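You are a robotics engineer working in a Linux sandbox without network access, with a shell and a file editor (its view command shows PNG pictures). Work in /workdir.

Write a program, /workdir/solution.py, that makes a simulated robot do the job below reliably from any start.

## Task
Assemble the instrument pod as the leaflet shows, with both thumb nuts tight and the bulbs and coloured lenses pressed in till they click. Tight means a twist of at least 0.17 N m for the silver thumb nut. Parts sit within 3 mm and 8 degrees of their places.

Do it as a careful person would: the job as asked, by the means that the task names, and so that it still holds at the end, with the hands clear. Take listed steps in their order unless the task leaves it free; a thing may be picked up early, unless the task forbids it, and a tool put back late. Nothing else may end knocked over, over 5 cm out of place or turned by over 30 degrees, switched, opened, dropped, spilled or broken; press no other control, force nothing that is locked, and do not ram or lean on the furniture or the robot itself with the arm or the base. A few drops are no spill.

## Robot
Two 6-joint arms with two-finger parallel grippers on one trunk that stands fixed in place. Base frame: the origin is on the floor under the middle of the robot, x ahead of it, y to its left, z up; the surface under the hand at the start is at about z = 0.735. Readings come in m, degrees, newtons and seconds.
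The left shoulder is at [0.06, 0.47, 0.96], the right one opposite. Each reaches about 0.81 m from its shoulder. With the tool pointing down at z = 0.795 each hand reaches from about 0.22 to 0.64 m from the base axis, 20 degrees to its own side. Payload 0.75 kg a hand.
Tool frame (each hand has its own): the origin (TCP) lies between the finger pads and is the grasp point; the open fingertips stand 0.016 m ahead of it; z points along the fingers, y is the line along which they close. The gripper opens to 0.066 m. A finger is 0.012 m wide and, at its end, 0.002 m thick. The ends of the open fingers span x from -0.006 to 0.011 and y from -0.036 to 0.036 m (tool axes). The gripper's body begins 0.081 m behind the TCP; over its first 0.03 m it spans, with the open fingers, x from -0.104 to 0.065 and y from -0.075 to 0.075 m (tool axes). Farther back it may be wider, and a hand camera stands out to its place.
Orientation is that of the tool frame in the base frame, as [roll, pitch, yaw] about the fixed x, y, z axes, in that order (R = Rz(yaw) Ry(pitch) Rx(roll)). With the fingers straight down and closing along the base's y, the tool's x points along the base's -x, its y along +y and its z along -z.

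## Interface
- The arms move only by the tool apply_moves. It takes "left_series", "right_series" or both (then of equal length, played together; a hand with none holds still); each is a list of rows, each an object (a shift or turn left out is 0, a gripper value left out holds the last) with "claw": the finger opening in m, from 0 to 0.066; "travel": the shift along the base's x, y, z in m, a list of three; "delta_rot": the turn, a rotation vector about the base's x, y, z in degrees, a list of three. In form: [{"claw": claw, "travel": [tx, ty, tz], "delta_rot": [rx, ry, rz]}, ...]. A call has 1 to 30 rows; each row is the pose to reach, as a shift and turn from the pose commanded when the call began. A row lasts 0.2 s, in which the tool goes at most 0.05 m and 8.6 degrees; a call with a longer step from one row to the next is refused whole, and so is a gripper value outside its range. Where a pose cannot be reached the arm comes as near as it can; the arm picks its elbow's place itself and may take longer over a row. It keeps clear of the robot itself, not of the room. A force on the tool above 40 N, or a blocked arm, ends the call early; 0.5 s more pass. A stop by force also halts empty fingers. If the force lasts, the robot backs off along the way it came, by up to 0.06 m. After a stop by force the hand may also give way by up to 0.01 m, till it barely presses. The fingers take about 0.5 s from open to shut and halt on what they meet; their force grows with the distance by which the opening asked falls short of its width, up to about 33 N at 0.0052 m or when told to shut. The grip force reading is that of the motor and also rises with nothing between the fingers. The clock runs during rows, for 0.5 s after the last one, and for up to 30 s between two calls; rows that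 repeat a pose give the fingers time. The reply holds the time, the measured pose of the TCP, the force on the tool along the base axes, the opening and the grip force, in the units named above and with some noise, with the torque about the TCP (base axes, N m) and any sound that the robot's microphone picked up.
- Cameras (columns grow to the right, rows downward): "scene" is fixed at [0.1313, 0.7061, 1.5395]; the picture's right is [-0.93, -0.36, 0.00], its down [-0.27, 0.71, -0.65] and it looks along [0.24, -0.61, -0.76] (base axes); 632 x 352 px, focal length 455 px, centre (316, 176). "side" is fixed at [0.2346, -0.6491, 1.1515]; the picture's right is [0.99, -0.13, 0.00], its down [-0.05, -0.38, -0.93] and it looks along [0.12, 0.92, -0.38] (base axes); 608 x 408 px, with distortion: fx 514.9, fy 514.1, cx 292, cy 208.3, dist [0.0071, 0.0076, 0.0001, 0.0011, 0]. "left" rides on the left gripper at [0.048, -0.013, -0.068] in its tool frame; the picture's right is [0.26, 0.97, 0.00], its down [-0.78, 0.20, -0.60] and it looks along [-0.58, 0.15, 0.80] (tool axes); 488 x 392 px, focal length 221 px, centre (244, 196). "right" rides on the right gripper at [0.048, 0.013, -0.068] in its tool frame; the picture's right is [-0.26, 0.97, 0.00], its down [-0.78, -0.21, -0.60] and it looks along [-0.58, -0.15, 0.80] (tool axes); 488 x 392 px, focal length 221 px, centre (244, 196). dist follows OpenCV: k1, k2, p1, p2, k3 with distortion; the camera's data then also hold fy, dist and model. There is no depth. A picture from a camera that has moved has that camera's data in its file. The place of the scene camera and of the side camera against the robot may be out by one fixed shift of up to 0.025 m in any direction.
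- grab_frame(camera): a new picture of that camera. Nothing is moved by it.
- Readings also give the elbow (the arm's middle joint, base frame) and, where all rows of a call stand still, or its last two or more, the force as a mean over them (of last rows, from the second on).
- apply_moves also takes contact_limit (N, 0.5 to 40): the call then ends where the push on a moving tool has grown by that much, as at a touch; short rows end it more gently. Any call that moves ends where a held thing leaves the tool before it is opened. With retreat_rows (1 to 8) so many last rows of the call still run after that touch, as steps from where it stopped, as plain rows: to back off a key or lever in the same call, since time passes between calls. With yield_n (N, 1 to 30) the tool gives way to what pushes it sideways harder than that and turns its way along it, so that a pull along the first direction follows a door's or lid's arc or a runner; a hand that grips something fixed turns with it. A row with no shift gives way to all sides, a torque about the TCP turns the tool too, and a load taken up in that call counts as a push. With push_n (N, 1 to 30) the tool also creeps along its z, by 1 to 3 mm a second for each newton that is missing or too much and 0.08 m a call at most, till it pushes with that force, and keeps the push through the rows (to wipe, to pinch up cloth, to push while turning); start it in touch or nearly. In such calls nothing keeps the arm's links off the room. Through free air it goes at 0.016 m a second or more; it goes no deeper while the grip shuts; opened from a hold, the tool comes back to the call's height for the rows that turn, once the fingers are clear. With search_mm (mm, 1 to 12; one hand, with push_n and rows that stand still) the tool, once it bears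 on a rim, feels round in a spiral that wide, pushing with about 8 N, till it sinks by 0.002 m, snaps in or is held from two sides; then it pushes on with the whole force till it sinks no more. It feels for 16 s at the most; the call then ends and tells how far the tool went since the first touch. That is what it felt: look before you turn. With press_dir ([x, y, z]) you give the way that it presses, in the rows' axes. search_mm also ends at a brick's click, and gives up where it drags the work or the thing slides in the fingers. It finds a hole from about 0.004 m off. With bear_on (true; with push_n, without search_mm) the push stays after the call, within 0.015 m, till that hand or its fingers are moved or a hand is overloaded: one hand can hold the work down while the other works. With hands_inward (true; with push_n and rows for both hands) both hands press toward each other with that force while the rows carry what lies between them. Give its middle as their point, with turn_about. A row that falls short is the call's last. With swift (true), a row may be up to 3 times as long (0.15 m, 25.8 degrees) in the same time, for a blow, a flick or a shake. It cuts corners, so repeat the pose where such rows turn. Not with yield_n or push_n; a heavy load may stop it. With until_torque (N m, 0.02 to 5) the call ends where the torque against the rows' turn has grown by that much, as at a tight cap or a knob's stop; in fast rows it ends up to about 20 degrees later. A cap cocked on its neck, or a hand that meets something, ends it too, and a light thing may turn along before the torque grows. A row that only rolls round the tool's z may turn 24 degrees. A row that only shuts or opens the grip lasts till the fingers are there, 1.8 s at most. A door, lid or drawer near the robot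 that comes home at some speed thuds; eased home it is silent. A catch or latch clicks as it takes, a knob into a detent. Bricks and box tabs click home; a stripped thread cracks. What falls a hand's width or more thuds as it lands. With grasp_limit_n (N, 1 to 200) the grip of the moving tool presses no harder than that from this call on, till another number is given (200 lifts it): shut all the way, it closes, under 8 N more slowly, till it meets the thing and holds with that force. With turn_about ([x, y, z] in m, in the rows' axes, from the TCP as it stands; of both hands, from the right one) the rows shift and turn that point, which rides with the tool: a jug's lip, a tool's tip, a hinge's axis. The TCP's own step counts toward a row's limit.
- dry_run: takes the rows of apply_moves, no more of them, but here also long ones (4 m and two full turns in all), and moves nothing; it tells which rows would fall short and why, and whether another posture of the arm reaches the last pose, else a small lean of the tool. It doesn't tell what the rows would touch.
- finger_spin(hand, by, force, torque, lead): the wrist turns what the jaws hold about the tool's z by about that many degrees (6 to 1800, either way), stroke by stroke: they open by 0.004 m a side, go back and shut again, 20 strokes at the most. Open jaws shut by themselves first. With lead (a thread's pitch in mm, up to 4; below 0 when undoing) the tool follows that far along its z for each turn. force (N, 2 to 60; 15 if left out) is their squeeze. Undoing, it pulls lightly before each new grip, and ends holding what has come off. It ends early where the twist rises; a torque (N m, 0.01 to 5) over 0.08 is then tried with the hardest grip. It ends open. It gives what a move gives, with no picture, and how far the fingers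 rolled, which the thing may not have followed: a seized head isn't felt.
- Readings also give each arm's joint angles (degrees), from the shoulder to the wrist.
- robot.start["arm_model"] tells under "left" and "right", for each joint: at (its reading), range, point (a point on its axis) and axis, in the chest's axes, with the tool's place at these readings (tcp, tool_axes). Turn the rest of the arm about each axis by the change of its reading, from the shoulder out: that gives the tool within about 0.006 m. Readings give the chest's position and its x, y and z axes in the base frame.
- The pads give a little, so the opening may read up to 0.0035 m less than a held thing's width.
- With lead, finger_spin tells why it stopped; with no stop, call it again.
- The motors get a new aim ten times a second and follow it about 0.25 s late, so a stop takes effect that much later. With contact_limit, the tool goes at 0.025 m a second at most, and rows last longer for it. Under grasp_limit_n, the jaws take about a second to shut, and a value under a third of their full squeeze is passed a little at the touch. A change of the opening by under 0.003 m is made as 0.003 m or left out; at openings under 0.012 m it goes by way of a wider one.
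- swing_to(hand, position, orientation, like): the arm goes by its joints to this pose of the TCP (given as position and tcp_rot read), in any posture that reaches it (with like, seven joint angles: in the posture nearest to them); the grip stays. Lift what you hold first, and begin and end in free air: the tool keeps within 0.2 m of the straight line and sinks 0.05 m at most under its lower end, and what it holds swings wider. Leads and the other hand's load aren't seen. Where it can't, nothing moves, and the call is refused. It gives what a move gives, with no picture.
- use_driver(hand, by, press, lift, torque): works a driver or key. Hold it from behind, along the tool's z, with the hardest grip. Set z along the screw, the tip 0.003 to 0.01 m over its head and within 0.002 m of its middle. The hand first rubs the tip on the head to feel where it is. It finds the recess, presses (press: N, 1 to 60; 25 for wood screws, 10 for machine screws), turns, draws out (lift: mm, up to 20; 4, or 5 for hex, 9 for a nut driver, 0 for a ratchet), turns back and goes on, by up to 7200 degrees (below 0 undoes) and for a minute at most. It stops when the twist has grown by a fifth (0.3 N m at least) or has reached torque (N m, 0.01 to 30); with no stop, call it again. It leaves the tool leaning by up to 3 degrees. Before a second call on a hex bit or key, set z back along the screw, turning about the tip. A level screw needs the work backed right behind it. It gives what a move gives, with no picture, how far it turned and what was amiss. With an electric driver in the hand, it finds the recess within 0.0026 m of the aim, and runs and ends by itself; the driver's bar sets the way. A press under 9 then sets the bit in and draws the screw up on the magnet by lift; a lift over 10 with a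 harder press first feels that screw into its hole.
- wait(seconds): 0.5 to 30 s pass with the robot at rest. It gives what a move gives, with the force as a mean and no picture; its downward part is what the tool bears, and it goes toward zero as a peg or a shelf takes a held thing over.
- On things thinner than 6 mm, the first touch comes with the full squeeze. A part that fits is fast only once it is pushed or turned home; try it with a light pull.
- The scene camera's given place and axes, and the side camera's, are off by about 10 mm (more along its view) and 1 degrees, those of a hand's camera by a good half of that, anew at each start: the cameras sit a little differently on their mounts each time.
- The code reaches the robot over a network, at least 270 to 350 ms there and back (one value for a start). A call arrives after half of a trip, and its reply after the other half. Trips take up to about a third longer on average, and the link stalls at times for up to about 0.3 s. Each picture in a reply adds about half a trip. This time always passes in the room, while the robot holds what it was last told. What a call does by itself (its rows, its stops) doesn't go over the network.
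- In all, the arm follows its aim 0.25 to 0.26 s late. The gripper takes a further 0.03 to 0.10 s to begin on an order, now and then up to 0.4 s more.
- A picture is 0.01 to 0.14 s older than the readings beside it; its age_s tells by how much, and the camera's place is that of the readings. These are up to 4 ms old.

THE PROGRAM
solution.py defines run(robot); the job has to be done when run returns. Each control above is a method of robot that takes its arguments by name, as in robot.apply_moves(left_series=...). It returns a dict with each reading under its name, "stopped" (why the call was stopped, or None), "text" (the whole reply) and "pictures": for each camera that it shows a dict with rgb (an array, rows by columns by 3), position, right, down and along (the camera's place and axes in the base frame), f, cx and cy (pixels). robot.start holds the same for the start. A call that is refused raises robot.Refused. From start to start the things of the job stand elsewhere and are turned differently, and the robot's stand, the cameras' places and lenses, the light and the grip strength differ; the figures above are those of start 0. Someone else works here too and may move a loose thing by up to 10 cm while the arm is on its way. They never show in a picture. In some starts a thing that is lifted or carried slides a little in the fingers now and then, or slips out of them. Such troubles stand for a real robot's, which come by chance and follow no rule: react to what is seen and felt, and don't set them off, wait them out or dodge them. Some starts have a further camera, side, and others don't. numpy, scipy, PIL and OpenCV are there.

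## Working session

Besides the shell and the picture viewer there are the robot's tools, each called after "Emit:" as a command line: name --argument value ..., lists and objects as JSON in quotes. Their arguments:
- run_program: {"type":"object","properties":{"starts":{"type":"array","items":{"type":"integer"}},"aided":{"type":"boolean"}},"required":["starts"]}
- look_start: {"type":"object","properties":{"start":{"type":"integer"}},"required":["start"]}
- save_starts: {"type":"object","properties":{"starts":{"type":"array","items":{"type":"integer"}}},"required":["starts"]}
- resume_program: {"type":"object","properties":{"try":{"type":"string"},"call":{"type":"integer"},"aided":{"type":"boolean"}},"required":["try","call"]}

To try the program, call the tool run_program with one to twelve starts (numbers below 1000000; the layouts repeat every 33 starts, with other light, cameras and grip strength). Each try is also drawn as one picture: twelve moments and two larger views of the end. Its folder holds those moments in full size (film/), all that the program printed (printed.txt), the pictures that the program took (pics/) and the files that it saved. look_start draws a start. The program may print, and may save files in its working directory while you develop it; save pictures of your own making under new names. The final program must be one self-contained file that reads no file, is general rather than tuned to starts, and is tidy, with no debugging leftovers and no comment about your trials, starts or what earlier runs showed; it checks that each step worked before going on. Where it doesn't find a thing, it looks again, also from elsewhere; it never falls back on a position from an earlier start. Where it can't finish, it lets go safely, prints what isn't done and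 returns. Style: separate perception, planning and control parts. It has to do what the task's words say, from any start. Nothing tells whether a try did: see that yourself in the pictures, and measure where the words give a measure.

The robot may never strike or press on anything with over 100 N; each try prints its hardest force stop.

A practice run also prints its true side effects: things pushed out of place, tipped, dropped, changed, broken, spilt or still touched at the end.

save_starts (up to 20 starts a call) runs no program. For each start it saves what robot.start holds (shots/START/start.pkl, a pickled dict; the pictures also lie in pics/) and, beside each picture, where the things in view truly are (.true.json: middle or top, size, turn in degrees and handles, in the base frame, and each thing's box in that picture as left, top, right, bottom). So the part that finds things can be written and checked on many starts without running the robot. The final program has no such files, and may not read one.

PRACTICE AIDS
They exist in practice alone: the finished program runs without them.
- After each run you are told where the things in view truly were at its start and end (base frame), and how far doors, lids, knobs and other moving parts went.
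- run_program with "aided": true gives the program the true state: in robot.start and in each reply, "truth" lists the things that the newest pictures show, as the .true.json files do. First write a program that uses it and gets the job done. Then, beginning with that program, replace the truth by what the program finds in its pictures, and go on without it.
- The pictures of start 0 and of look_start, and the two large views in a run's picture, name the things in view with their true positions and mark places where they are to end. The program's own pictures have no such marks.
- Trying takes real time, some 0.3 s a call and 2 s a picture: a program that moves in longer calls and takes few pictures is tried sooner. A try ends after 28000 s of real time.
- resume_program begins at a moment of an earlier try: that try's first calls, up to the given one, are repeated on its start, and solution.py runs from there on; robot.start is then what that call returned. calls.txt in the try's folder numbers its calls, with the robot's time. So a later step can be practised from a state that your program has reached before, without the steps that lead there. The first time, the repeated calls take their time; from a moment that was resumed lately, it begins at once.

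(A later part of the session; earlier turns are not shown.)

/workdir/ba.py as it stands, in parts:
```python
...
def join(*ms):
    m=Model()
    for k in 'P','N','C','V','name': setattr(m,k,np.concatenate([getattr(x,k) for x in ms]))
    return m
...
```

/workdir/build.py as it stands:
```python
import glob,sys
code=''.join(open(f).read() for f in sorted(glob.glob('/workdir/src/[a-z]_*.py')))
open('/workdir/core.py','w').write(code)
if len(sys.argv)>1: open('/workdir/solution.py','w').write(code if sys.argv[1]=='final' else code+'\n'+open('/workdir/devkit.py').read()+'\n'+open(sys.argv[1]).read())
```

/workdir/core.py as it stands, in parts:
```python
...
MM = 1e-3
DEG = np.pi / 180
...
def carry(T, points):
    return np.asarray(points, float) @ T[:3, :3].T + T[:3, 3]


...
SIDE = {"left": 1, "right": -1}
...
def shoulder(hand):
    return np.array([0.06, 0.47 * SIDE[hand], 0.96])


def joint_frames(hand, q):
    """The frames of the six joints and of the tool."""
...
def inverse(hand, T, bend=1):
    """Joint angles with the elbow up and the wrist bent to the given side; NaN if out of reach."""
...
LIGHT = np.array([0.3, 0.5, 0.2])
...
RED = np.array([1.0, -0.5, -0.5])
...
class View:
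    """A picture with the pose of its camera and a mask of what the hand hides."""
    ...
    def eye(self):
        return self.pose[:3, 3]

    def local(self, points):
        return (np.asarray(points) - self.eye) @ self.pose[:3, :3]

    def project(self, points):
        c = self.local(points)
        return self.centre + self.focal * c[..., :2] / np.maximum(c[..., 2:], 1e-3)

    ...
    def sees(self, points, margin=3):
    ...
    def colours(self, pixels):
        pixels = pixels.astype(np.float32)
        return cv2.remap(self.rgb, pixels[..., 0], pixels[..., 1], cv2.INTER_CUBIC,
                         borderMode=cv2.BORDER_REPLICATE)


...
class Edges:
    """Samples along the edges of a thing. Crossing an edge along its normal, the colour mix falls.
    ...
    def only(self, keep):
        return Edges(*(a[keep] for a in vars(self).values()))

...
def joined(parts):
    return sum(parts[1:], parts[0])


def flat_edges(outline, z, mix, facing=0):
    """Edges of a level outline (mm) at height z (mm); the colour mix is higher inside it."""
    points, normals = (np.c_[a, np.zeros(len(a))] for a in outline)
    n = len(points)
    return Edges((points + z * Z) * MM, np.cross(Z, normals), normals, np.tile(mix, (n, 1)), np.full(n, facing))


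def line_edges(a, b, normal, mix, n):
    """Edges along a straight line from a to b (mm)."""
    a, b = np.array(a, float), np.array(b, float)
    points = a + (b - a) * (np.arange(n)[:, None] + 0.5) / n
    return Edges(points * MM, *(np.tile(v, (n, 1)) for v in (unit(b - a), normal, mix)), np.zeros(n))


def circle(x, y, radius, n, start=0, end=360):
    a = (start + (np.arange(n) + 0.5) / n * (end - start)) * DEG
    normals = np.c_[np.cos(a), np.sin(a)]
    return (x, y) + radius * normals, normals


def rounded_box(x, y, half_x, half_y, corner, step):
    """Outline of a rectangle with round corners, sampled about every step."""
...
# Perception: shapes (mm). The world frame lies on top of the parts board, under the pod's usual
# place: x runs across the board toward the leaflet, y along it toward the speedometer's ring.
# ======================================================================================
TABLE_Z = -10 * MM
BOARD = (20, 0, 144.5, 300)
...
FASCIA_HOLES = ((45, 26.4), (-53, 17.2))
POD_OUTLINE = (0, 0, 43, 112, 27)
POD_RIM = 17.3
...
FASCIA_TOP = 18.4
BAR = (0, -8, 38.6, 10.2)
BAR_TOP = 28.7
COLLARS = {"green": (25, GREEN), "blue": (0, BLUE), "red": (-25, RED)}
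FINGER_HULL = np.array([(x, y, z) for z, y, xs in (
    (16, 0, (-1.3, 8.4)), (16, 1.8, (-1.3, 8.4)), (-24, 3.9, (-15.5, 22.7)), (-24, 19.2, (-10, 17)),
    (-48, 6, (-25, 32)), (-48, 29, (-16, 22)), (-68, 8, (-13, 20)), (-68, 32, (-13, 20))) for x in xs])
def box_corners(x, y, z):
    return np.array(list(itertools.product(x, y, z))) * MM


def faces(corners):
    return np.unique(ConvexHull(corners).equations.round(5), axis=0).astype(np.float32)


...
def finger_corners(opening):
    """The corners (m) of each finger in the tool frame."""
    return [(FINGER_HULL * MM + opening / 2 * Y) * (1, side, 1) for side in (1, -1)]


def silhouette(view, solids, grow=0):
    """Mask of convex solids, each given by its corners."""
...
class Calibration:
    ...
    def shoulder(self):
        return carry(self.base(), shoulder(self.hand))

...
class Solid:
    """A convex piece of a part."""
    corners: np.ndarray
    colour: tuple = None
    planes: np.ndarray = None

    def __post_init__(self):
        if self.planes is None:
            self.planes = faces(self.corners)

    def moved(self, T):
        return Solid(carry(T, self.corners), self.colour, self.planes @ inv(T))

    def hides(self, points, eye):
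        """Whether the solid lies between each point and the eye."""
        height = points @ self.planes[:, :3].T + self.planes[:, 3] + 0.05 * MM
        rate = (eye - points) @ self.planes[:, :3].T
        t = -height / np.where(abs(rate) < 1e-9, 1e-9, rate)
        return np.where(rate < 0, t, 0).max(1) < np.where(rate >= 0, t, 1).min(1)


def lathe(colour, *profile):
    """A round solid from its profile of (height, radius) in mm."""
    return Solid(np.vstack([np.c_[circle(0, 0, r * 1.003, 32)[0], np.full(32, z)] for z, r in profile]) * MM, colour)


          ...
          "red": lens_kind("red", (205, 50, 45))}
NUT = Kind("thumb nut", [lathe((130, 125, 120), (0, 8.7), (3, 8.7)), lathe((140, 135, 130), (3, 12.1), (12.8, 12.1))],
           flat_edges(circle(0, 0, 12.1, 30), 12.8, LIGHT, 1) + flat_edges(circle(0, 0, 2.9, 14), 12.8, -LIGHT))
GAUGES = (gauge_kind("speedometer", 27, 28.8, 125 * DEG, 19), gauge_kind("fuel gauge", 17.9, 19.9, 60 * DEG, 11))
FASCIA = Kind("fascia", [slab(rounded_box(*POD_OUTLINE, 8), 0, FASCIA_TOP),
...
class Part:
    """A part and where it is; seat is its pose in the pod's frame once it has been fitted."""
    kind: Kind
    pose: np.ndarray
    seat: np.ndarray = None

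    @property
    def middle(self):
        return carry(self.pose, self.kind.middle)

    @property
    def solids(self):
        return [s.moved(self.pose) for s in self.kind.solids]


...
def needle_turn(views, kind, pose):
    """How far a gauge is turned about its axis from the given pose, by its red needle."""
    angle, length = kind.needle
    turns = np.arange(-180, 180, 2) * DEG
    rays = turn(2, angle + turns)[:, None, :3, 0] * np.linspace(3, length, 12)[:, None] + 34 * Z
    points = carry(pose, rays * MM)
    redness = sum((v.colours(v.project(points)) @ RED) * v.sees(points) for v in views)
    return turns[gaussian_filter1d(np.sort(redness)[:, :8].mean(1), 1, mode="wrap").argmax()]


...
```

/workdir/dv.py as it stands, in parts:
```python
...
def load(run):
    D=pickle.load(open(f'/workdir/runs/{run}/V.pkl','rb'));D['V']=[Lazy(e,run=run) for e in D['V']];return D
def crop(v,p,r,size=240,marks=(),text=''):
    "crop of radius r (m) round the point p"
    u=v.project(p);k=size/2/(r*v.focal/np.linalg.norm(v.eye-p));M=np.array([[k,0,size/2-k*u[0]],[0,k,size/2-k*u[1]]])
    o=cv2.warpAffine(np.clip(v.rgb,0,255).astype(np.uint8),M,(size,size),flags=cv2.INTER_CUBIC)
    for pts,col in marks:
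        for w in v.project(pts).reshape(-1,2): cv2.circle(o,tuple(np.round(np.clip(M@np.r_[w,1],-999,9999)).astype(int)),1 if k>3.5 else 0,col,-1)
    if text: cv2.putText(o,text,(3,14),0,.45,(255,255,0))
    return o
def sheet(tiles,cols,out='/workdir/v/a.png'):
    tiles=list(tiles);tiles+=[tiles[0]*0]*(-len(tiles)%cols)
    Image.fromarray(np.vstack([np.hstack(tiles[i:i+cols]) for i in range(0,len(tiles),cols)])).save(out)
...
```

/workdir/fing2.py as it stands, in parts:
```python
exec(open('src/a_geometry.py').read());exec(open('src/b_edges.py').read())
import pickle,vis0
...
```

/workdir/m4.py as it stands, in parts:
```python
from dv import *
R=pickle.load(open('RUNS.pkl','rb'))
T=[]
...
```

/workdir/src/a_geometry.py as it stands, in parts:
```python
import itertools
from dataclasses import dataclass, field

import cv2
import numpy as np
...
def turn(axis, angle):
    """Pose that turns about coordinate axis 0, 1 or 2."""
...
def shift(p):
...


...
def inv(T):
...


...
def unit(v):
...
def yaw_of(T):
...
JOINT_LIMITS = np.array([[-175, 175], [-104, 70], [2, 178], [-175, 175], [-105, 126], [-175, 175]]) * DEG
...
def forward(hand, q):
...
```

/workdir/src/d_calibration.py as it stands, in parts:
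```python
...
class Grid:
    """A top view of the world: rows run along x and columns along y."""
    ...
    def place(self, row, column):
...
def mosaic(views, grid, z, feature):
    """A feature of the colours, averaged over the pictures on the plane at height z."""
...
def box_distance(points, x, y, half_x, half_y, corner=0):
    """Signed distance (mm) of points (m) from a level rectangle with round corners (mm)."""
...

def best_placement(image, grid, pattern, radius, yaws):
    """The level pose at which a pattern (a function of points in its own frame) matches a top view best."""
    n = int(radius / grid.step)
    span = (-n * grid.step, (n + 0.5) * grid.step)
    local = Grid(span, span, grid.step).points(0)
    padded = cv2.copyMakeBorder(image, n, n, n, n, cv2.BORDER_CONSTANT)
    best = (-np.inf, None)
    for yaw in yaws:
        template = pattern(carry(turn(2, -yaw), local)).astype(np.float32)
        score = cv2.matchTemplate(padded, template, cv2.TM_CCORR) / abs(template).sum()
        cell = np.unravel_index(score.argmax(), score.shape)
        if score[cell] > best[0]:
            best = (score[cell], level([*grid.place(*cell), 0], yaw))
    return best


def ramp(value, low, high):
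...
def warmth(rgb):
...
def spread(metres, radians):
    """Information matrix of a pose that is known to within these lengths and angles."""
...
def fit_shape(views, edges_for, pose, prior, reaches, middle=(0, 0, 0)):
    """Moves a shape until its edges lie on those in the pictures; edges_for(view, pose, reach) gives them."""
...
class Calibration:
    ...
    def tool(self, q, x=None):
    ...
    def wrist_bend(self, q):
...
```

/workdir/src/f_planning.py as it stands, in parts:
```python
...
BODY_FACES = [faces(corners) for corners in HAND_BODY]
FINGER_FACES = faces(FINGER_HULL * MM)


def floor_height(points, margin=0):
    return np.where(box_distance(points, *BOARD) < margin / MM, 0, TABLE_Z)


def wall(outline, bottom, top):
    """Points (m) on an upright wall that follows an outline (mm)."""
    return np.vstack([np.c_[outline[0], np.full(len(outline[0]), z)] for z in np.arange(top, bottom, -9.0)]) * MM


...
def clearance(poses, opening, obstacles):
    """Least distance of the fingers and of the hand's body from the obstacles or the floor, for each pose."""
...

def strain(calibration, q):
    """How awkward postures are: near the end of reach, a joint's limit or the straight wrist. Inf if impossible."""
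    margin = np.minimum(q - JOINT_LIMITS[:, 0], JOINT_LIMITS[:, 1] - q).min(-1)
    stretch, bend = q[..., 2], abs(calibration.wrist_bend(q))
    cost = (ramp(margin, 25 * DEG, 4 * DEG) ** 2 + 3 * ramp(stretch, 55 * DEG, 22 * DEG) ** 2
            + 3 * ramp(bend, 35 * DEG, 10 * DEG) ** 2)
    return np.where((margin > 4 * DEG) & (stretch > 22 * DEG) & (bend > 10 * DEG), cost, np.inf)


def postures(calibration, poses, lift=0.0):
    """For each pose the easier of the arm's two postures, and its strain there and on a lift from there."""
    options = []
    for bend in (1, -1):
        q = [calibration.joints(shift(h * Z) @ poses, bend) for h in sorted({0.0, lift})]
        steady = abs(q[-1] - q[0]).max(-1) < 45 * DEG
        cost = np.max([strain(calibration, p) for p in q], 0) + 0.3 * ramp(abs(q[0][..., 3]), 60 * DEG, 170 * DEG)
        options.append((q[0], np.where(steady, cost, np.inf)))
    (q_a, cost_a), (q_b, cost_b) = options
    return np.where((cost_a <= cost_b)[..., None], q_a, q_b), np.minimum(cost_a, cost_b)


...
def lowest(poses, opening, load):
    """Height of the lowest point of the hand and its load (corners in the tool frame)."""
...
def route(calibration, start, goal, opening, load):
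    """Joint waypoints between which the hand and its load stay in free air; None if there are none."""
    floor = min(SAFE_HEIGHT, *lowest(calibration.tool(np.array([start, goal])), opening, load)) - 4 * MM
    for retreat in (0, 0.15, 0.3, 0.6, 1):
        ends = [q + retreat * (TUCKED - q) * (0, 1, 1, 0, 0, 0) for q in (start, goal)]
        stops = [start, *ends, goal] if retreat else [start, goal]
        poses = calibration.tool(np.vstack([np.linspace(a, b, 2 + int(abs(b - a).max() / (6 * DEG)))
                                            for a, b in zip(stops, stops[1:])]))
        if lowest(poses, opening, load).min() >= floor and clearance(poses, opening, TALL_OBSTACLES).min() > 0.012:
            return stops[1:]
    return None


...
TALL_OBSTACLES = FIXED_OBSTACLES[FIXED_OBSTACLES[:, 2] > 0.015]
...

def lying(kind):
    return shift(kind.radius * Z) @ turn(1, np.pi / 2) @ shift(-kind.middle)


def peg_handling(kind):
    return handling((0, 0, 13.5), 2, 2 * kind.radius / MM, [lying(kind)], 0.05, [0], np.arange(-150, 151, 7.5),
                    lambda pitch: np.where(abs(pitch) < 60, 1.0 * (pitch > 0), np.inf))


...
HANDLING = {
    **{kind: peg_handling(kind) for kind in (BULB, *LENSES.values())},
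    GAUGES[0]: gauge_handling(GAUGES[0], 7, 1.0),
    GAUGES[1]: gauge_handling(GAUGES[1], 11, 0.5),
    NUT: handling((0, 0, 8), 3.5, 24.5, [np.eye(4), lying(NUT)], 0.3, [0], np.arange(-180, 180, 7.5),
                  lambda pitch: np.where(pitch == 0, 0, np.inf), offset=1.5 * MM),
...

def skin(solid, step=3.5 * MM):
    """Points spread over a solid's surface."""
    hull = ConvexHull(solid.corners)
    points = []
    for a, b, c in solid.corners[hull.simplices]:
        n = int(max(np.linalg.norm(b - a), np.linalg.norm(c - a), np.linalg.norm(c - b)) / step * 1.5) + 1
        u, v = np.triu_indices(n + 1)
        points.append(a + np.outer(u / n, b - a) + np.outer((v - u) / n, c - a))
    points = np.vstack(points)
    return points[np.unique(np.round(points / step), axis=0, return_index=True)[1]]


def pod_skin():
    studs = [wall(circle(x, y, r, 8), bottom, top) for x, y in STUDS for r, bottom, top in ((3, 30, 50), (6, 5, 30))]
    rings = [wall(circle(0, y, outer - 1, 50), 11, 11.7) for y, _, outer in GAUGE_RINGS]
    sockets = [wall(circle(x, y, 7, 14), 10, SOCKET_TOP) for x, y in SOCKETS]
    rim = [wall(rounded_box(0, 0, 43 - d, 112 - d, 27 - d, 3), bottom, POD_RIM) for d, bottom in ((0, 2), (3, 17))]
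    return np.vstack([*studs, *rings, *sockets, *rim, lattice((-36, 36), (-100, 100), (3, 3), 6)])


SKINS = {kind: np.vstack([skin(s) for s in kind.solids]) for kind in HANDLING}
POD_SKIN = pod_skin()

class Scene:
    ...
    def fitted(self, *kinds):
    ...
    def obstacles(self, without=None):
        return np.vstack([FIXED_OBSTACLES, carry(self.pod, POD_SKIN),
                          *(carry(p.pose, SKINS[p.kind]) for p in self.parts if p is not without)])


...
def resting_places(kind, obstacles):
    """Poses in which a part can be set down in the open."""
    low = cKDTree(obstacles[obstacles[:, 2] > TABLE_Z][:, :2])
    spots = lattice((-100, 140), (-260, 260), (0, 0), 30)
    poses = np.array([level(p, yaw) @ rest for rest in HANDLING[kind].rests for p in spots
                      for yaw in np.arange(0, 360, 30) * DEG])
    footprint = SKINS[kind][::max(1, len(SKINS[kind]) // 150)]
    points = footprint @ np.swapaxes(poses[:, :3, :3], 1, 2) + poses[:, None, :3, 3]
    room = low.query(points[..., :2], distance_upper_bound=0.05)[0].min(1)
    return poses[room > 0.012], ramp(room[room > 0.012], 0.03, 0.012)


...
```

View /workdir/v/a.png

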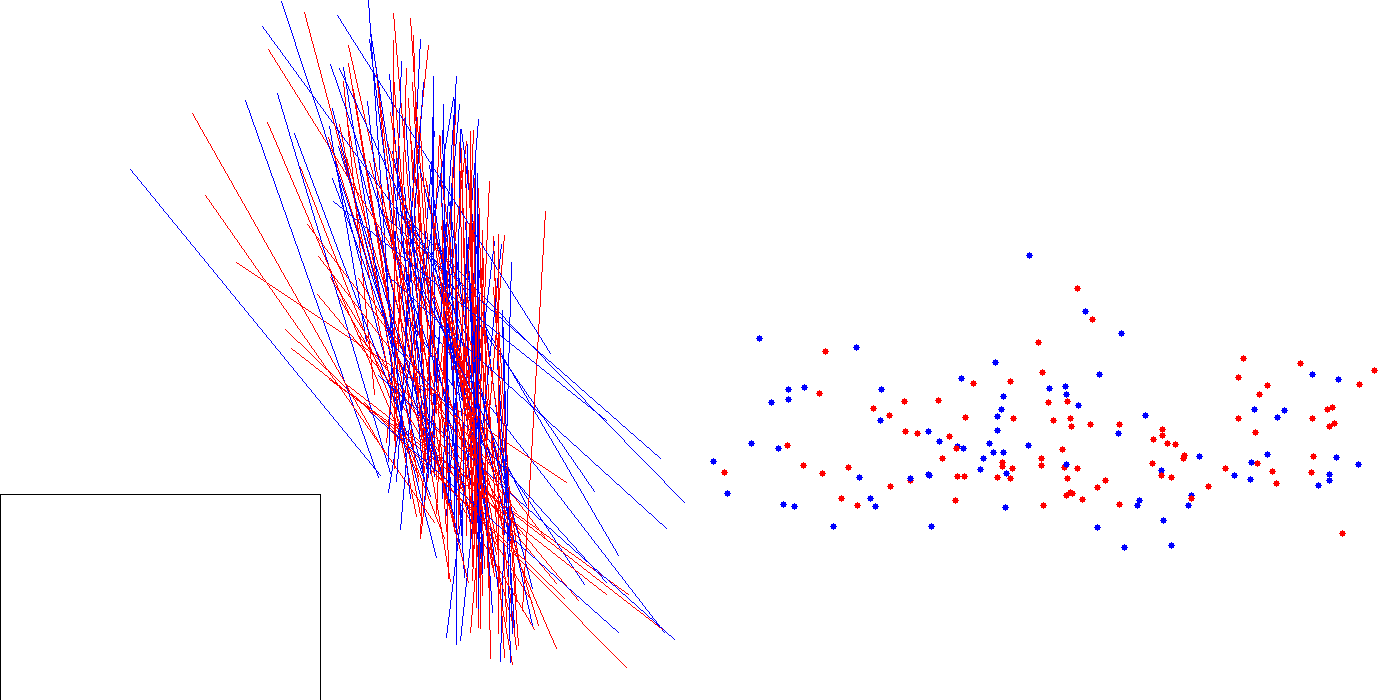

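```bash
cd /workdir; sed -i '/^import matplotlib/d' m6.py; cat >> m6.py <<'E'
D=D.min(1)
rows=[]
for (h,T),d in zip(B,D):
    if d>14:
        q=inverse(h,T);fr=joint_frames(h,q);s=SIDE[h];rows.append((round(T[1,3]*s*1000),h[0],round(d),(T[:3,3]*[1,s,1]*1000).round(),(fr[3][:3,3]*[1,s,1]*1000).round(),(q/DEG).round()))
rows.sort(key=lambda r:r[0])
for r in rows[::2]: print(*r[1:])
E
python3 m6.py | tail -n +7
```

```text
r 29 [192. -68. 854.] [  96.  -22. 1023.] [ 86.  37.  81. -36.  51.  81.]
l 23 [235. -29. 808.] [ 231.   -1. 1006.] [-70.  40.  79.  -2.  53.  12.]
r 23 [209.  -9. 842.] [ 134.   46. 1018.] [ 80.  27. 100. -33.  37.  68.]
r 54 [205.   6. 831.] [ 184.   -3. 1029.] [ 75.  36.  82.  -7.  64. -77.]
r 20 [217.  19. 843.] [ 164.  113. 1011.] [ 74.  20. 115. -28.  15.  38.]
l 76 [194.  27. 849.] [ 201.   28. 1049.] [-72.  30.  89.  -2.  62. -80.]
r 28 [233.  61. 812.] [ 230.   98. 1008.] [ 65.  25. 106.   6.  39. -24.]
l 51 [189.  66. 841.] [ 123.   53. 1029.] [-81.  25. 101.  24.  57.  74.]
r 67 [198.  79. 839.] [ 212.   83. 1039.] [ 69.  23. 103.   5.  55.  79.]
r 67 [214.  86. 841.] [ 217.   89. 1041.] [ 68.  22. 104.   1.  54. 116.]
r 66 [215.  91. 843.] [ 228.  111. 1041.] [ 65.  20. 107.   8.  50. 116.]
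r 30 [227. 103. 822.] [ 169.   53. 1006.] [ 75.  29. 100. -23.  63. -52.]
r 36 [215. 115. 832.] [ 147.   66. 1013.] [ 78.  25. 104. -25.  63. -52.]
r 31 [210. 121. 822.] [ 174.  133. 1018.] [ 71.  17. 118. -14.  39.  62.]
r 36 [214. 135. 846.] [ 203.   40. 1021.] [ 72.  31.  93. -12.  83. -21.]
r 27 [227. 156. 831.] [226.  34. 988.] [ 69.  36.  90. -13.  90. -17.]
r 45 [212. 177. 840.] [ 166.  117. 1025.] [ 73.  18. 115. -20.  62. -43.]
r 72 [197. 184. 846.] [ 203.  187. 1045.] [ 63.   7. 126.   3.  47. -91.]
l 40 [210. 191. 811.] [ 233.  202. 1009.] [-57.  13. 127. -11.  42. 107.]
l 16 [224. 208. 791.] [221. 209. 990.] [-58.  15. 130.   1.  34. -38.]
r 33 [223. 215. 814.] [ 210.  225. 1013.] [ 58.   8. 134.  -3.  34.  24.]
r 29 [235. 235. 819.] [ 196.  170. 1004.] [ 66.  15. 125. -22.  55. -40.]
l 22 [224. 254. 833.] [ 220.  164. 1011.] [ -62.   16.  121.   14.   67. -158.]
r 57 [212. 286. 844.] [ 197.  303. 1042.] [ 51.  -8. 146.  -1.  35.   3.]
l 30 [208. 309. 822.] [ 170.  320. 1018.] [-54.  -8. 154.  16.  26. -51.]
l 28 [241. 330. 793.] [239. 338. 993.] [ -36.    4.  148.   -3.   27. -141.]
l 61 [207. 339. 850.] [ 188.  357. 1048.] [-41. -19. 154.  -0.  37.   1.]
l 45 [209. 352. 839.] [ 177.  374. 1035.] [-39. -20. 159.   2.  29.  -7.]
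l 34 [214. 356. 849.] [ 204.  272. 1030.] [ -54.   -1.  141.   19.   60. -150.]
l 27 [240. 376. 801.] [215. 348. 997.] [-38.  -1. 153.  22.  29.  74.]
r 79 [197. 379. 860.] [ 197.  390. 1059.] [ 30. -24. 155.   4.  47. -60.]
l 41 [187. 384. 883.] [ 172.  261. 1039.] [ -62.   -4.  143.   22.   76. -157.]
l 24 [233. 395. 876.] [ 194.  538. 1009.] [ 27. -12. 161. -57.  60. 145.]
l 59 [212. 403. 875.] [ 207.  473. 1062.] [  1. -27. 157. -26.  52. 104.]
r 64 [199. 415. 898.] [ 152.  332. 1073.] [ 56. -25. 152. -27.  68. 131.]
l 43 [255. 435. 818.] [ 231.  461. 1015.] [  -3.  -10.  157.  -16.   27. -122.]
l 94 [196. 444. 903.] [ 184.  517. 1088.] [ 21. -36. 156. -24.  67. -68.]
r 78 [198. 445. 905.] [ 141.  525. 1079.] [-34. -45. 162.  32.  66.  78.]
r 57 [221. 456. 831.] [ 228.  450. 1030.] [  7. -15. 156.  -2.  40. -32.]
l 52 [210. 458. 898.] [ 174.  573. 1057.] [ 42. -24. 156. -36.  70. 134.]
l 52 [229. 461. 903.] [ 134.  373. 1055.] [ -53.  -32.  162.   46.   64. -121.]
l 51 [196. 467. 914.] [ 174.  613. 1048.] [ 51. -16. 152. -33.  82. 149.]
l 85 [193. 468. 859.] [ 214.  475. 1057.] [  2. -24. 156.  -2.  54. 166.]
l 43 [227. 479. 815.] [ 230.  476. 1015.] [  2. -10. 157.   2.  34.  42.]
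l 25 [255. 487. 809.] [210. 540. 996.] [ 25.  -6. 159. -45.  29. -65.]
r 74 [275. 491. 903.] [ 169.  503. 1072.] [-17. -38. 161.  25.  30. 138.]
```

```bash
cd /workdir; head -8 m6.py > m7.py; cat >> m7.py <<'E'
BALLS=np.array([(3,35,10,8),(3,-35,10,8),(3,42,-30,24),(3,-42,-30,24),(3,45,-90,34),(3,-45,-90,34),(45,0,-78,30),(-78,0,-125,34),(-40,0,-125,34),(0,0,-140,40),(0,0,-190,40)])*MM
def feats(h,T):
    p=carry(T,BALLS[:,:3]);d=np.stack([p[:,0]-.17,p[:,2]-.833],-1);d1=np.linalg.norm(np.maximum(d,0),axis=-1)+np.minimum(d.max(-1),0)-BALLS[:,3]
    r=p-shoulder(h);r[:,2]=np.maximum(r[:,2]-.05,0);d2=np.linalg.norm(r,axis=1)-BALLS[:,3]
    return d1.min()/MM,d2.min()/MM,inverse(h,T)[2]/DEG,d1.argmin()
FB=np.array([feats(*b) for b in B]);FF=np.array([feats(*f) for f in F])
print(np.percentile(FB[FB[:,1]>140,0],[0,10,25,50,75,90,95,100]))
for k in range(11):
    s=(FB[:,1]>140)&(FB[:,3]==k)
    if s.any(): print(k,s.sum(),np.percentile(FB[s,0],[0,50,100]))
print(FB[FB[:,0]>14].round());print('free',FF[np.argsort(FF[:,0])[:6]].round(),FF[np.argsort(FF[:,1])[:6]].round())
E
python3 m7.py | tr -s ' ' | tr '\n' ' ' | fold -w 200
```

```text
[-12.72 -2.78 1.76 4.69 7.56 10.13 12.47 16.34] 0 9 [ 3.22 5.57 10.22] 1 10 [ 4.39 7.66 10.11] 2 21 [-3.59 4.46 16.04] 3 24 [-1.2 4.4 13.82] 4 11 [-1.18 5.15 16.34] 5 11 [-0.35 6.5 12.29] 6 16 [-12.72
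 -4.75 13.17] 7 11 [-9.58 7.94 11.57] 9 2 [2.71 4.79 6.87] 10 2 [3.41 6.56 9.7 ] [[ 32. 107. 143. 0.]  [ 38. 79. 161. 1.]  [ 88. 59. 164. 3.]  [ 42. 103. 150. 7.]  [ 54. 53. 156. 0.]  [ 31. 99. 157. 2
.]  [ 48. 61. 156. 1.]  [ 64. 66. 152. 1.]  [ 63. 62. 162. 0.]  [ 27. 73. 157. 1.]  [ 26. 78. 156. 0.]  [ 24. 108. 159. 2.]  [ 24. 77. 157. 1.]  [ 18. 101. 161. 6.]  [ 53. 60. 156. 0.]  [100. 57. 161.
 7.]  [ 44. 88. 166. 7.]  [ 70. 76. 162. 7.]  [ 16. 348. 101. 2.]  [ 43. 69. 158. 0.]  [ 16. 362. 95. 4.]  [ 19. 111. 148. 2.]  [ 22. 69. 156. 2.]  [ 47. 72. 152. 1.]  [ 27. 72. 158. 0.]  [ 57. 45. 16
2. 1.]] free [[ 4. 327. 105. 1.]  [ 5. 82. 153. 1.]  [ 5. 219. 136. 1.]  [ 6. 370. 94. 1.]  [ 7. 305. 111. 0.]  [ 7. 197. 144. 0.]] [[ 57. 44. 162. 1.]  [ 32. 47. 156. 1.]  [ 61. 61. 157. 0.]  [ 5. 82
. 153. 1.]  [ 53. 96. 159. 0.]  [ 69. 107. 144. 1.]] 
```

```bash
cd /workdir
python3 - <<'E'
s=open('src/f_planning.py').read()
old=s[s.index('def strain('):s.index('def postures(')]
new='''def body_room(hand, q):
    """Distance of the hand from the robot's stand and from the arm's own base, beyond what the robot demands."""
    T = forward(hand, q)
    points = HAND_BALLS[:, :3] @ np.swapaxes(T[..., :3, :3], -1, -2) + T[..., None, :3, 3]
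    beyond = points[..., ::2] - STAND_EDGE
    stand = np.linalg.norm(np.maximum(beyond, 0), axis=-1) + np.minimum(beyond.max(-1), 0) - 12 * MM
    around = points - shoulder(hand)
    around[..., 2] = np.maximum(around[..., 2] - 0.05, 0)
    return (np.minimum(stand, np.linalg.norm(around, axis=-1) - 0.112) - HAND_BALLS[:, 3]).min(-1)


def strain(calibration, q):
    """How awkward postures are: near a limit, the straight elbow or wrist, or the robot. Inf if impossible."""
    margin = np.minimum(q - JOINT_LIMITS[:, 0], JOINT_LIMITS[:, 1] - q).min(-1)
    stretch, bend, room = q[..., 2], abs(calibration.wrist_bend(q)), body_room(calibration.hand, q)
    cost = (ramp(margin, 25 * DEG, 4 * DEG) ** 2 + 3 * ramp(stretch, 55 * DEG, 22 * DEG) ** 2
            + 3 * ramp(bend, 35 * DEG, 10 * DEG) ** 2 + 2 * ramp(room, 0.025, 0) ** 2)
    return np.where((margin > 4 * DEG) & (stretch > 22 * DEG) & (bend > 10 * DEG) & (room > 0), cost, np.inf)


'''
s=s.replace(old,new)
s=s.replace('''FINGER_FACES = faces(FINGER_HULL * MM)
''','''FINGER_FACES = faces(FINGER_HULL * MM)
HAND_BALLS = np.array([(3, 35, 10, 8), (3, -35, 10, 8), (3, 42, -30, 24), (3, -42, -30, 24), (3, 45, -90, 34),
                       (3, -45, -90, 34), (45, 0, -78, 36), (-78, 0, -125, 34), (0, 0, -140, 40), (0, 0, -190, 40)]) * MM
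STAND_EDGE = np.array([0.17, 0.833])
''')
s=s.replace('''        poses = calibration.tool(np.vstack([np.linspace(a, b, 2 + int(abs(b - a).max() / (6 * DEG)))
                                            for a, b in zip(stops, stops[1:])]))
        if lowest(poses, opening, load).min() >= floor and clearance(poses, opening, TALL_OBSTACLES).min() > 0.012:
''','''        path = np.vstack([np.linspace(a, b, 2 + int(abs(b - a).max() / (6 * DEG))) for a, b in zip(stops, stops[1:])])
        poses, room = calibration.tool(path), body_room(calibration.hand, path)
        if (lowest(poses, opening, load).min() >= floor and room.min() >= min(room[0], 0)
                and clearance(poses, opening, TALL_OBSTACLES).min() > 0.012):
''')
# things that perception needs too move up
for a,b in (('def floor_height','def wall('),('def skin(','def pod_skin'),('def lying(','def peg_handling')):
    s=s.replace(s[s.index(a):s.index(b)],'')
s=s.replace("SKINS = {kind: np.vstack([skin(s) for s in kind.solids]) for kind in HANDLING}\n","").replace("SKINS[p.kind]","p.kind.skin").replace("SKINS[kind]","kind.skin").replace("lying(kind)","kind.lying").replace("lying(NUT)","NUT.lying")
open('src/f_planning.py','w').write(s)
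s=open('src/d_calibration.py').read()
s=s.replace('''def best_placement(''','''def floor_height(points):
    return np.where(box_distance(points, *BOARD) < 0, 0, TABLE_Z)


def best_placement(''');open('src/d_calibration.py','w').write(s)
s=open('src/a_geometry.py').read()
s=s.replace("from dataclasses import dataclass, field\n","from dataclasses import dataclass\nfrom functools import cached_property\n");open('src/a_geometry.py','w').write(s)
E
cat > src/e_parts.py <<'E'


# ======================================================================================
# Perception: the loose parts. A part's frame has its origin at the end that goes in first and its
# z along its axis; a gauge's x points to its key.
# ======================================================================================

WOOD = np.array([170.0, 138, 98])


def excess(rgb, channel):
    """How far one colour channel stands above the two others."""
    return (rgb[..., channel] - np.delete(rgb, channel, -1).max(-1)) / (rgb[..., channel] + 20)


def neutral(rgb):
    return ramp(abs(warmth(rgb) - 0.045), 0.16, 0.09) * ramp(excess(rgb, 1), 0.15, 0.05)


TINTS = {
    "red": lambda rgb: ramp(excess(rgb, 0), 0.33, 0.48),
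    "green": lambda rgb: ramp(excess(rgb, 1), 0.12, 0.28),
    "blue": lambda rgb: ramp(excess(rgb, 2), 0.22, 0.33),
    "brass": lambda rgb: ramp((rgb[..., 1] - rgb[..., 2]) / (rgb[..., 1] + 20), 0.32, 0.45),
    "teal": lambda rgb: ramp((rgb[..., 1] - rgb[..., 0]) / (rgb[..., 1] + 20), 0.27, 0.4) * ramp(excess(rgb, 2), 0.14, 0.07),
    "grey": lambda rgb: neutral(rgb) * ramp(rgb @ LIGHT, 30, 70),
    "pale": lambda rgb: neutral(rgb) * ramp(rgb.min(-1), 95, 135),
    "black": lambda rgb: ramp(rgb.max(-1), 105, 80) * ramp(abs(warmth(rgb)), 0.2, 0.12),
}


@dataclass
class Solid:
    """A convex piece of a part."""
    corners: np.ndarray
    tint: str = None
    planes: np.ndarray = None

    def __post_init__(self):
        if self.planes is None:
            self.planes = faces(self.corners)

    def moved(self, T):
        return Solid(carry(T, self.corners), self.tint, self.planes @ inv(T))

    def hides(self, points, eye):
        """Whether the solid lies between each point and the eye."""
        height = points @ self.planes[:, :3].T + self.planes[:, 3] + 0.05 * MM
        rate = (eye - points) @ self.planes[:, :3].T
        t = -height / np.where(abs(rate) < 1e-9, 1e-9, rate)
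        return np.where(rate < 0, t, 0).max(1) < np.where(rate >= 0, t, 1).min(1)

    def skin(self, step):
        """Points spread over the surface."""
        points = []
        for a, b, c in self.corners[ConvexHull(self.corners).simplices]:
            n = int(max(np.linalg.norm(b - a), np.linalg.norm(c - a), np.linalg.norm(c - b)) / step * 1.5) + 1
            u, v = np.triu_indices(n + 1)
            points.append(a + np.outer(u / n, b - a) + np.outer((v - u) / n, c - a))
        points = np.vstack(points)
        return points[np.unique(np.round(points / step), axis=0, return_index=True)[1]]


def slab(tint, *layers):
    """A solid from outlines (mm), each given with its height."""
    return Solid(np.vstack([np.c_[outline[0], np.full(len(outline[0]), z)] for z, outline in layers]) * MM, tint)


def lathe(tint, *profile):
    """A round solid from its profile of (height, radius) in mm."""
    return slab(tint, *((z, circle(0, 0, r * 1.003, 32)) for z, r in profile))


def finger_solids(opening):
    return [Solid(corners) for corners in finger_corners(opening)]


def unscreened(view, edges, screens):
    for screen in screens:
        edges = edges.only(~screen.hides(edges.points, view.eye))
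    return edges


def outline_edges(view, solid, others, reach):
    """The outline of a solid as the camera sees it past the others. Its contrast is taken from the picture."""
    ring = cv2.convexHull(view.project(solid.corners).astype(np.float32), returnPoints=False)[:, 0]
    corners = solid.corners[np.r_[ring, ring[0]]]
    run = np.r_[0, np.linalg.norm(np.diff(view.project(corners), axis=0), axis=1).cumsum()]
    at = np.linspace(0, run[-1], int(np.clip(run[-1] / 2, 12, 70)), endpoint=False) + 1e-3
    k = np.clip(np.searchsorted(run, at) - 1, 0, len(ring) - 1)
    along = corners[k + 1] - corners[k]
    points = corners[k] + along * ((at - run[k]) / np.maximum(run[k + 1] - run[k], 1e-6))[:, None]
    normals = unit(np.cross(along, view.eye - points))
    depth = ((points - solid.corners.mean(0)) * normals).sum(1, keepdims=True)
    normals *= np.sign(depth)
    aside = (reach + 1) * view.local(points)[:, 2:] / view.focal
    within, beyond = points - normals * np.minimum(aside, abs(depth)), points + normals * aside
    inner, outer = view.colours(view.project(np.array([within, beyond])))
    hue = unit(inner + outer)
    mix = unit(inner - outer - 0.6 * hue * ((inner - outer) * hue).sum(1, keepdims=True))
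    clear = np.ones(len(at), bool)
    for other in (s for s in others if s.tint == solid.tint):
        clear &= ~other.hides(2 * (points + 0.5 * MM * normals) - view.eye, view.eye)
    return unscreened(view, Edges(points, unit(along), normals, mix, np.zeros(len(at))).only(clear), others)


@dataclass(eq=False)
class Kind:
    """What a part looks like: its solids, the tint by which it is spotted, and marks that show from above."""
    name: str
    tint: str
    solids: list
    marks: Edges = None
    needle: tuple = None
    outlined: bool = True

    def __post_init__(self):
        self.corners = np.vstack([s.corners for s in self.solids])
        self.skin = np.vstack([s.skin(3.5 * MM) for s in self.solids])
        self.height = self.corners[:, 2].max()
        self.radius = max(s.corners[:, 1].max() for s in self.solids)
        self.middle = self.height / 2 * Z
        self.keyed = self.needle is not None or not self.outlined
        self.lying = shift(self.radius * Z) @ turn(1, np.pi / 2) @ shift(-self.middle)

    @cached_property
    def probes(self):
        """A few points just under the surface of each solid."""
        step = max(self.radius, self.height / 2) / 3
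        return [(s.tint, s.skin(step) - 0.6 * MM * unit(s.skin(step) - s.corners.mean(0))) for s in self.solids]

    def edges(self, view, pose, reach, screens=()):
        solids = [s.moved(pose) for s in self.solids] if self.outlined else []
        parts = [outline_edges(view, s, [o for o in (*solids, *screens) if o is not s], reach) for s in solids]
        if self.marks:
            marks = self.marks.moved(pose)
            parts.append(unscreened(view, marks.only(unit(view.eye - marks.points) @ pose[:3, 2] > 0.3), screens))
        return joined(parts)

    def fit(self, views, pose, prior, reaches=(4, 3, 2, 2), screens=()):
        return fit_shape(views, lambda view, T, reach: self.edges(view, T, reach, screens), pose, prior, reaches,
                         self.middle)


def lens_kind(tint):
    return Kind(tint + " lens", tint, [lathe(tint, (0, 3.2), (1.5, 4.25), (7, 4.25)),
                                       lathe(tint, (7, 6.3), (14.5, 6.05), (16.7, 5.2), (17.8, 3.3))])


def gauge_kind(name, body, bezel, angle, length):
    needle = joined([line_edges((3, 0.6 * side, 34), (length, 0.6 * side, 34), side * Y, RED, length) for side in (1, -1)])
    solids = [lathe("grey", (0, body), (28.8, body)), lathe("pale", (28.8, bezel), (29.6, bezel), (33.8, bezel - 3.1)),
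              Solid(box_corners((body - 1, body + 4.3), (-3, 3), (3, 10)), "black")]
    return Kind(name, "pale", solids, needle.moved(turn(2, angle)) + flat_edges(circle(0, 0, 1.9, 10), 34.5, -LIGHT),
                (angle, length))


BULB = Kind("bulb", "pale", [lathe("brass", (0, 2.3), (2, 3.7), (7.5, 3.75)), lathe("grey", (7.5, 6), (15.6, 6)),
                             lathe("pale", (16.4, 5), (23.5, 5), (26.7, 2.8))])
LENSES = {tint: lens_kind(tint) for tint in COLLARS}
NUT = Kind("thumb nut", "pale", [lathe("grey", (0, 8.7), (3, 8.7)), lathe("grey", (3, 12.1), (12.8, 12.1))],
           flat_edges(circle(0, 0, 12.1, 30), 12.8, LIGHT, 1) + flat_edges(circle(0, 0, 2.9, 14), 12.8, -LIGHT))
GAUGES = (gauge_kind("speedometer", 27, 28.8, 125 * DEG, 19), gauge_kind("fuel gauge", 17.9, 19.9, 60 * DEG, 11))
FASCIA = Kind("fascia", "teal", [slab("teal", *((z, rounded_box(*POD_OUTLINE, 8)) for z in (0, FASCIA_TOP))),
                                 slab("black", *((z, rounded_box(*BAR, 4, 20)) for z in (FASCIA_TOP, BAR_TOP)))],
              FASCIA_EDGES, outlined=False)


@dataclass(eq=False)
class Part:
    """A part and where it is; seat is its pose in the pod's frame once it has been fitted."""
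    kind: Kind
    pose: np.ndarray
    seat: np.ndarray = None

    @property
    def middle(self):
        return carry(self.pose, self.kind.middle)

    @property
    def solids(self):
        return [s.moved(self.pose) for s in self.kind.solids]


# ======================================================================================
# Perception: finding the parts
# ======================================================================================

WORK_AREA = Grid((-0.21, 0.26), (-0.43, 0.43), 0.002)


def masked(view, solids):
    return View(view.rgb, view.focal, view.centre, view.pose, view.hidden | silhouette(view, [s.corners for s in solids], 1))


def spots(views, kind, count):
    """The likeliest places of a kind of part: where its tint stands out from what is around."""
    large = kind.radius > 0.015
    image = mosaic(views, WORK_AREA, 0.028 if large else 0.003, lambda rgb: TINTS[kind.tint](rgb)[..., None])[..., 0]
    width = (0.55 * kind.radius if large else 0.005) / WORK_AREA.step
    score = cv2.GaussianBlur(image, (0, 0), width) - cv2.GaussianBlur(image, (0, 0), 2.5 * width)
    found = []
    while len(found) < count and score.max() > 0.05:
        row, column = np.unravel_index(score.argmax(), score.shape)
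        cv2.circle(score, (int(column), int(row)), int(3.5 * width), 0, -1)
        found.append(np.r_[WORK_AREA.place(row, column), 0])
    return found


def best_views(views, point, count):
    """The views that show a place most sharply and in full."""
    ring = point + np.c_[circle(0, 0, 0.015, 8)[0], np.zeros(8)]
    rays = np.array([v.eye - point for v in views])
    merit = [v.sees(ring).mean() ** 3 for v in views] * np.maximum(unit(rays)[:, 2] - 0.4, 0) / (rays ** 2).sum(1)
    return [views[k] for k in np.argsort(-merit)[:count] if merit[k] > 0.1 * merit.max()]


def attitudes(kind):
    """The turns in which a part may lie, and whether each is one in which it rests on a level top."""
    if kind.keyed:
        tilts = {0: True, 9: False, 17: False, 90: True}
    elif kind is NUT:
        tilts = {0: True, 90: True, 180: True, **{t: False for t in (25, 50, 68, 112, 130, 155)}}
    else:
        tilts = {90: True, 180: True, 0: True, 65: False, 115: False}
    turns = [(turn(2, yaw * DEG) @ turn(1, tilt * DEG), steady) for tilt, steady in tilts.items()
             for yaw in (range(0, 360, 15 if steady else 30) if tilt % 180 else [0])]
    return np.array([T for T, _ in turns]), np.array([steady for _, steady in turns])


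def tint_share(views, kind, poses):
    """For each pose, how much of the part falls on the right tints in the pictures."""
    total = count = 0
    for tint, probes in kind.probes:
        points = probes @ np.swapaxes(poses[:, :3, :3], 1, 2) + poses[:, None, :3, 3]
        for view in views:
            seen = view.sees(points)
            total = total + (TINTS[tint](view.colours(view.project(points))) * seen).sum(1)
            count = count + 0.7 * seen.sum(1) + 0.3 * len(probes)
    return total / count


def needle_turn(views, kind, pose):
    """How far a gauge is turned about its axis from the given pose, by its red needle."""
    angle, length = kind.needle
    turns = np.arange(-180, 180, 2) * DEG
    rays = turn(2, angle + turns)[:, None, :3, 0] * np.linspace(3, length, 12)[:, None] + 34 * Z
    points = carry(pose, rays * MM)
    redness = sum((v.colours(v.project(points)) @ RED) * v.sees(points) for v in views)
    return turns[gaussian_filter1d(np.sort(redness)[:, :8].mean(1), 1, mode="wrap").argmax()]


def settled(kind, poses, floor):
    """The poses raised or lowered until the part just touches the floor."""
    points = np.vstack([p for _, p in kind.probes]) @ np.swapaxes(poses[:, :3, :3], 1, 2) + poses[:, None, :3, 3]
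    return shift(((floor(points) - points[..., 2]).max(1, keepdims=True) + 0.5 * MM) * Z) @ poses


def resting_prior(steady):
    return spread([4 * MM, 4 * MM, (1 if steady else 4) * MM], [DEG, DEG, 15 * DEG] if steady else 15 * DEG)


@dataclass
class Sighting:
    pose: np.ndarray
    steady: bool
    score: float


def refine(views, kind, pose, steady):
    """Fits a resting part's edges from a pose that is nearly right, and scores the result from 0 to 1."""
    fit = kind.fit(views, pose, resting_prior(steady), (6, 4, 3, 2, 2))
    if kind.needle:
        fit = kind.fit(views, fit.pose @ turn(2, needle_turn(views, kind, fit.pose)), resting_prior(steady))
    return Sighting(fit.pose, steady, np.sqrt(fit.share * tint_share(views, kind, fit.pose[None])[0]) - 0.05 * (not steady))


def recognise(views, kind, spot, floor, tries=4):
    """The pose near a spot in which a part best explains the pictures."""
    turns, steady = attitudes(kind)
    poses = shift(spot) @ turns @ shift(-kind.middle)
    for step in (max(4 * MM, kind.radius / 4), 1.5 * MM):
        moves = shift([(x, y, 0) for x in np.arange(-2, 3) * step for y in np.arange(-2, 3) * step])
        tried = settled(kind, (moves[None] @ poses[:, None]).reshape(-1, 4, 4), floor)
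        shares = tint_share(views, kind, tried).reshape(len(poses), -1)
        poses, share = tried.reshape(len(poses), -1, 4, 4)[np.arange(len(poses)), shares.argmax(1)], shares.max(1)
    share, found = share - 0.04 * ~steady, []
    while len(found) < tries and share.max() > 0.3:
        k = share.argmax()
        found.append(refine(views, kind, poses[k], steady[k]))
        alike = turns[:, :3, 2] @ turns[k, :3, 2] > np.cos((12 if kind.keyed else 35) * DEG)
        share[alike & (steady == steady[k])] = 0
    return max(found, key=lambda s: s.score, default=Sighting(poses[0], True, 0))


def find_fascia(views):
    def pattern(p):
        d = box_distance(p, *POD_OUTLINE)
        holes = [np.hypot(p[..., 0], p[..., 1] - y * MM) < r * MM for y, r in FASCIA_HOLES]
        plate = (d < 0) & ~np.any([*holes, box_distance(p, *BAR) < 0], 0)
        return np.where(plate, 1.0, -1.0 * (d < 12))

    grid = Grid(WORK_AREA.x, WORK_AREA.y, 0.003)
    image = mosaic(views, grid, FASCIA_TOP * MM, lambda rgb: 2 * TINTS["teal"](rgb)[..., None] - 1)[..., 0]
    _, pose = best_placement(image, grid, pattern, 0.135, np.arange(0, 360, 4) * DEG)
    views = best_views(views, pose[:3, 3], 4)
    fit = FASCIA.fit(views, pose, spread(5 * MM, [3 * DEG, 3 * DEG, 5 * DEG]), (10, 7, 5, 3, 2, 2))
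    return Sighting(fit.pose, True, fit.share)
E
python3 build.py; cat > m8.py <<'E'
from dv import *
import time,sys
R=pickle.load(open('RUNS.pkl','rb'));T=[]
def kind_of(n): return BULB if 'bulb' in n else NUT if 'nut' in n else FASCIA if 'fascia' in n else GAUGES[0] if 'speed' in n else GAUGES[1] if 'fuel' in n else LENSES[n.split()[0]] if 'lens' in n else None
POD=slab('black',*((z,rounded_box(*POD_OUTLINE,8)) for z in(0,POD_RIM)))
for D in [R[int(k)] for k in sys.argv[1:]]:
    t0=time.time();V=[e['v'] for e in D['V'] if e['tag']=='survey'];TH=[(kind_of(n),p,t) for n,p,y,t in D['things']]
    f=find_fascia(V);print(D['V'][0]['run'],'fascia %.2f'%f.score,f.pose[:3,3]/MM,yaw_of(f.pose)/DEG,[(p/MM,t['yaw']) for K,p,t in TH if K is FASCIA],'%.1fs'%(time.time()-t0))
    V=[masked(v,[POD]+Part(FASCIA,f.pose).solids) for v in V]
    for K,n in((GAUGES[0],1),(GAUGES[1],1),(BULB,3),(NUT,2),*[(k,1) for k in LENSES.values()]):
        t0=time.time();S=[]
        for p in spots(V,K,8 if K in(BULB,NUT) else 3):
            W=best_views(V,p,3)
            if W: S.append((recognise(W,K,p,floor_height,2),W))
        S.sort(key=lambda s:-s[0].score);o=[]
        for s,W in S[:n+2]:
            c=carry(s.pose,K.middle);d,t=min(((np.linalg.norm(c-p),t['tilt']) for k,p,t in TH if k is K),default=(1,0));o.append('%.2f:%.0fmm t%.0f/%d'%(s.score,d/MM,np.arccos(s.pose[2,2])/DEG,t))
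        for s,W in S[:n]: T.append(crop(W[0],carry(s.pose,K.middle),K.radius+.014,140,[(K.edges(W[0],s.pose,2).points,(255,0,255))]))
        print('  ',K.name,'|'.join(o),'%.1fs'%(time.time()-t0))
        V=[masked(v,[x for s,_ in S[:n] if s.score>.5 for x in Part(K,s.pose).solids]) for v in V]
sheet(T,10)
E
python3 m8.py 0 1 2 3 5
```

```text
009_start3 fascia 0.79 [136.87 -53.33  -0.48] 12.574947345128837 [(array([136., -53.,  14.]), -77.0)] 0.5s
   speedometer 0.82:2mm t1/0|0.61:508mm t89/0|0.47:619mm t18/0 2.1s
   fuel gauge 0.67:1mm t2/0|0.58:483mm t90/0|0.49:269mm t89/0 2.0s
   bulb 0.76:0mm t90/90|0.72:1mm t90/90|0.72:1mm t90/90|0.59:371mm t90/90|0.57:340mm t90/90 1.8s
   thumb nut 0.89:1mm t0/0|0.70:466mm t0/0|0.68:318mm t90/0|0.66:301mm t90/0 4.5s
   green lens 0.81:4mm t180/90 0.6s
   blue lens 0.87:0mm t90/90 0.6s
   red lens 0.89:1mm t90/90|0.63:599mm t90/90|0.54:625mm t0/90 1.0s
009_start10 fascia 0.84 [116.64  -0.46   0.47] 0.09723871577492967 [(array([117.02,   0.31,  14.  ]), -89.0)] 0.4s
   speedometer 0.80:2mm t0/0|0.60:358mm t92/0|0.40:146mm t87/0 1.7s
   fuel gauge 0.77:3mm t1/0|0.54:206mm t90/0|0.52:231mm t90/0 1.7s
   bulb 0.80:3mm t90/90|0.76:1mm t90/90|0.75:1mm t90/90|0.61:370mm t90/90|0.59:368mm t90/90 1.7s
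   thumb nut 0.85:2mm t52/52|0.74:170mm t90/52|0.72:55mm t90/52|0.70:170mm t90/52 4.4s
   green lens 0.96:1mm t90/90 0.6s
   blue lens 0.86:1mm t90/90 0.6s
   red lens 0.84:1mm t90/90|0.49:591mm t90/90|0.47:592mm t90/90 0.9s
009_start13 fascia 0.68 [103.42  12.65  -0.2 ] 178.88123220139394 [(array([104.,  13.,  14.]), 89.0)] 0.4s
   speedometer 0.80:2mm t0/0|0.63:239mm t93/0|0.55:474mm t22/0 1.5s
   fuel gauge 0.83:2mm t1/0|0.62:164mm t90/0|0.59:109mm t92/0 1.5s
   bulb 0.72:1mm t90/90|0.69:1mm t90/90|0.66:402mm t90/90|0.64:401mm t90/90|0.62:396mm t90/90 1.5s
   thumb nut 0.73:94mm t90/0|0.71:5mm t89/0|0.69:89mm t42/0|0.69:125mm t180/0 3.9s
   green lens 0.88:1mm t90/90 0.5s
   blue lens 0.80:1mm t90/90 0.5s
   red lens 0.86:1mm t90/90|0.68:540mm t90/90|0.51:546mm t0/90 0.7s
009_start14 fascia 0.85 [117.2   -0.11  -0.04] 0.001981161902237155 [(array([117.  ,  -0.69,  14.  ]), -89.0)] 0.4s
   speedometer 0.85:2mm t1/0|0.56:542mm t90/0|0.53:298mm t91/0 1.5s
   fuel gauge 0.76:1mm t0/0|0.59:275mm t90/0|0.52:112mm t90/0 1.6s
   bulb 0.80:1mm t90/90|0.76:1mm t90/90|0.70:2mm t89/90|0.61:346mm t90/90|0.57:323mm t90/90 1.6s
   thumb nut 0.74:5mm t147/0|0.71:402mm t90/0|0.70:316mm t146/0|0.69:283mm t90/0 4.3s
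   green lens 0.91:0mm t90/90 0.6s
   blue lens 0.84:1mm t90/90 0.6s
   red lens 0.89:1mm t90/90|0.52:615mm t0/90|0.43:614mm t180/90 1.0s
009_start20 fascia 0.84 [116.57   0.17   0.99] 0.02483550517958181 [(array([117.,  -1.,  14.]), -90.0)] 0.4s
   speedometer 0.71:1mm t0/0|0.53:257mm t91/0|0.41:104mm t91/0 1.8s
   fuel gauge 0.72:2mm t0/0|0.55:280mm t91/0|0.52:238mm t90/0 1.7s
   bulb 0.76:1mm t91/90|0.73:1mm t90/90|0.73:1mm t90/90|0.64:359mm t90/90|0.59:320mm t90/90 1.6s
   thumb nut 0.81:2mm t53/63|0.69:250mm t90/0|0.69:79mm t90/0|0.69:434mm t90/0 4.0s
   green lens 0.90:1mm t90/90 0.5s
   blue lens 0.93:1mm t90/90 0.5s
   red lens 0.90:1mm t90/90|0.59:596mm t90/90|0.56:621mm t90/90 0.8s
```

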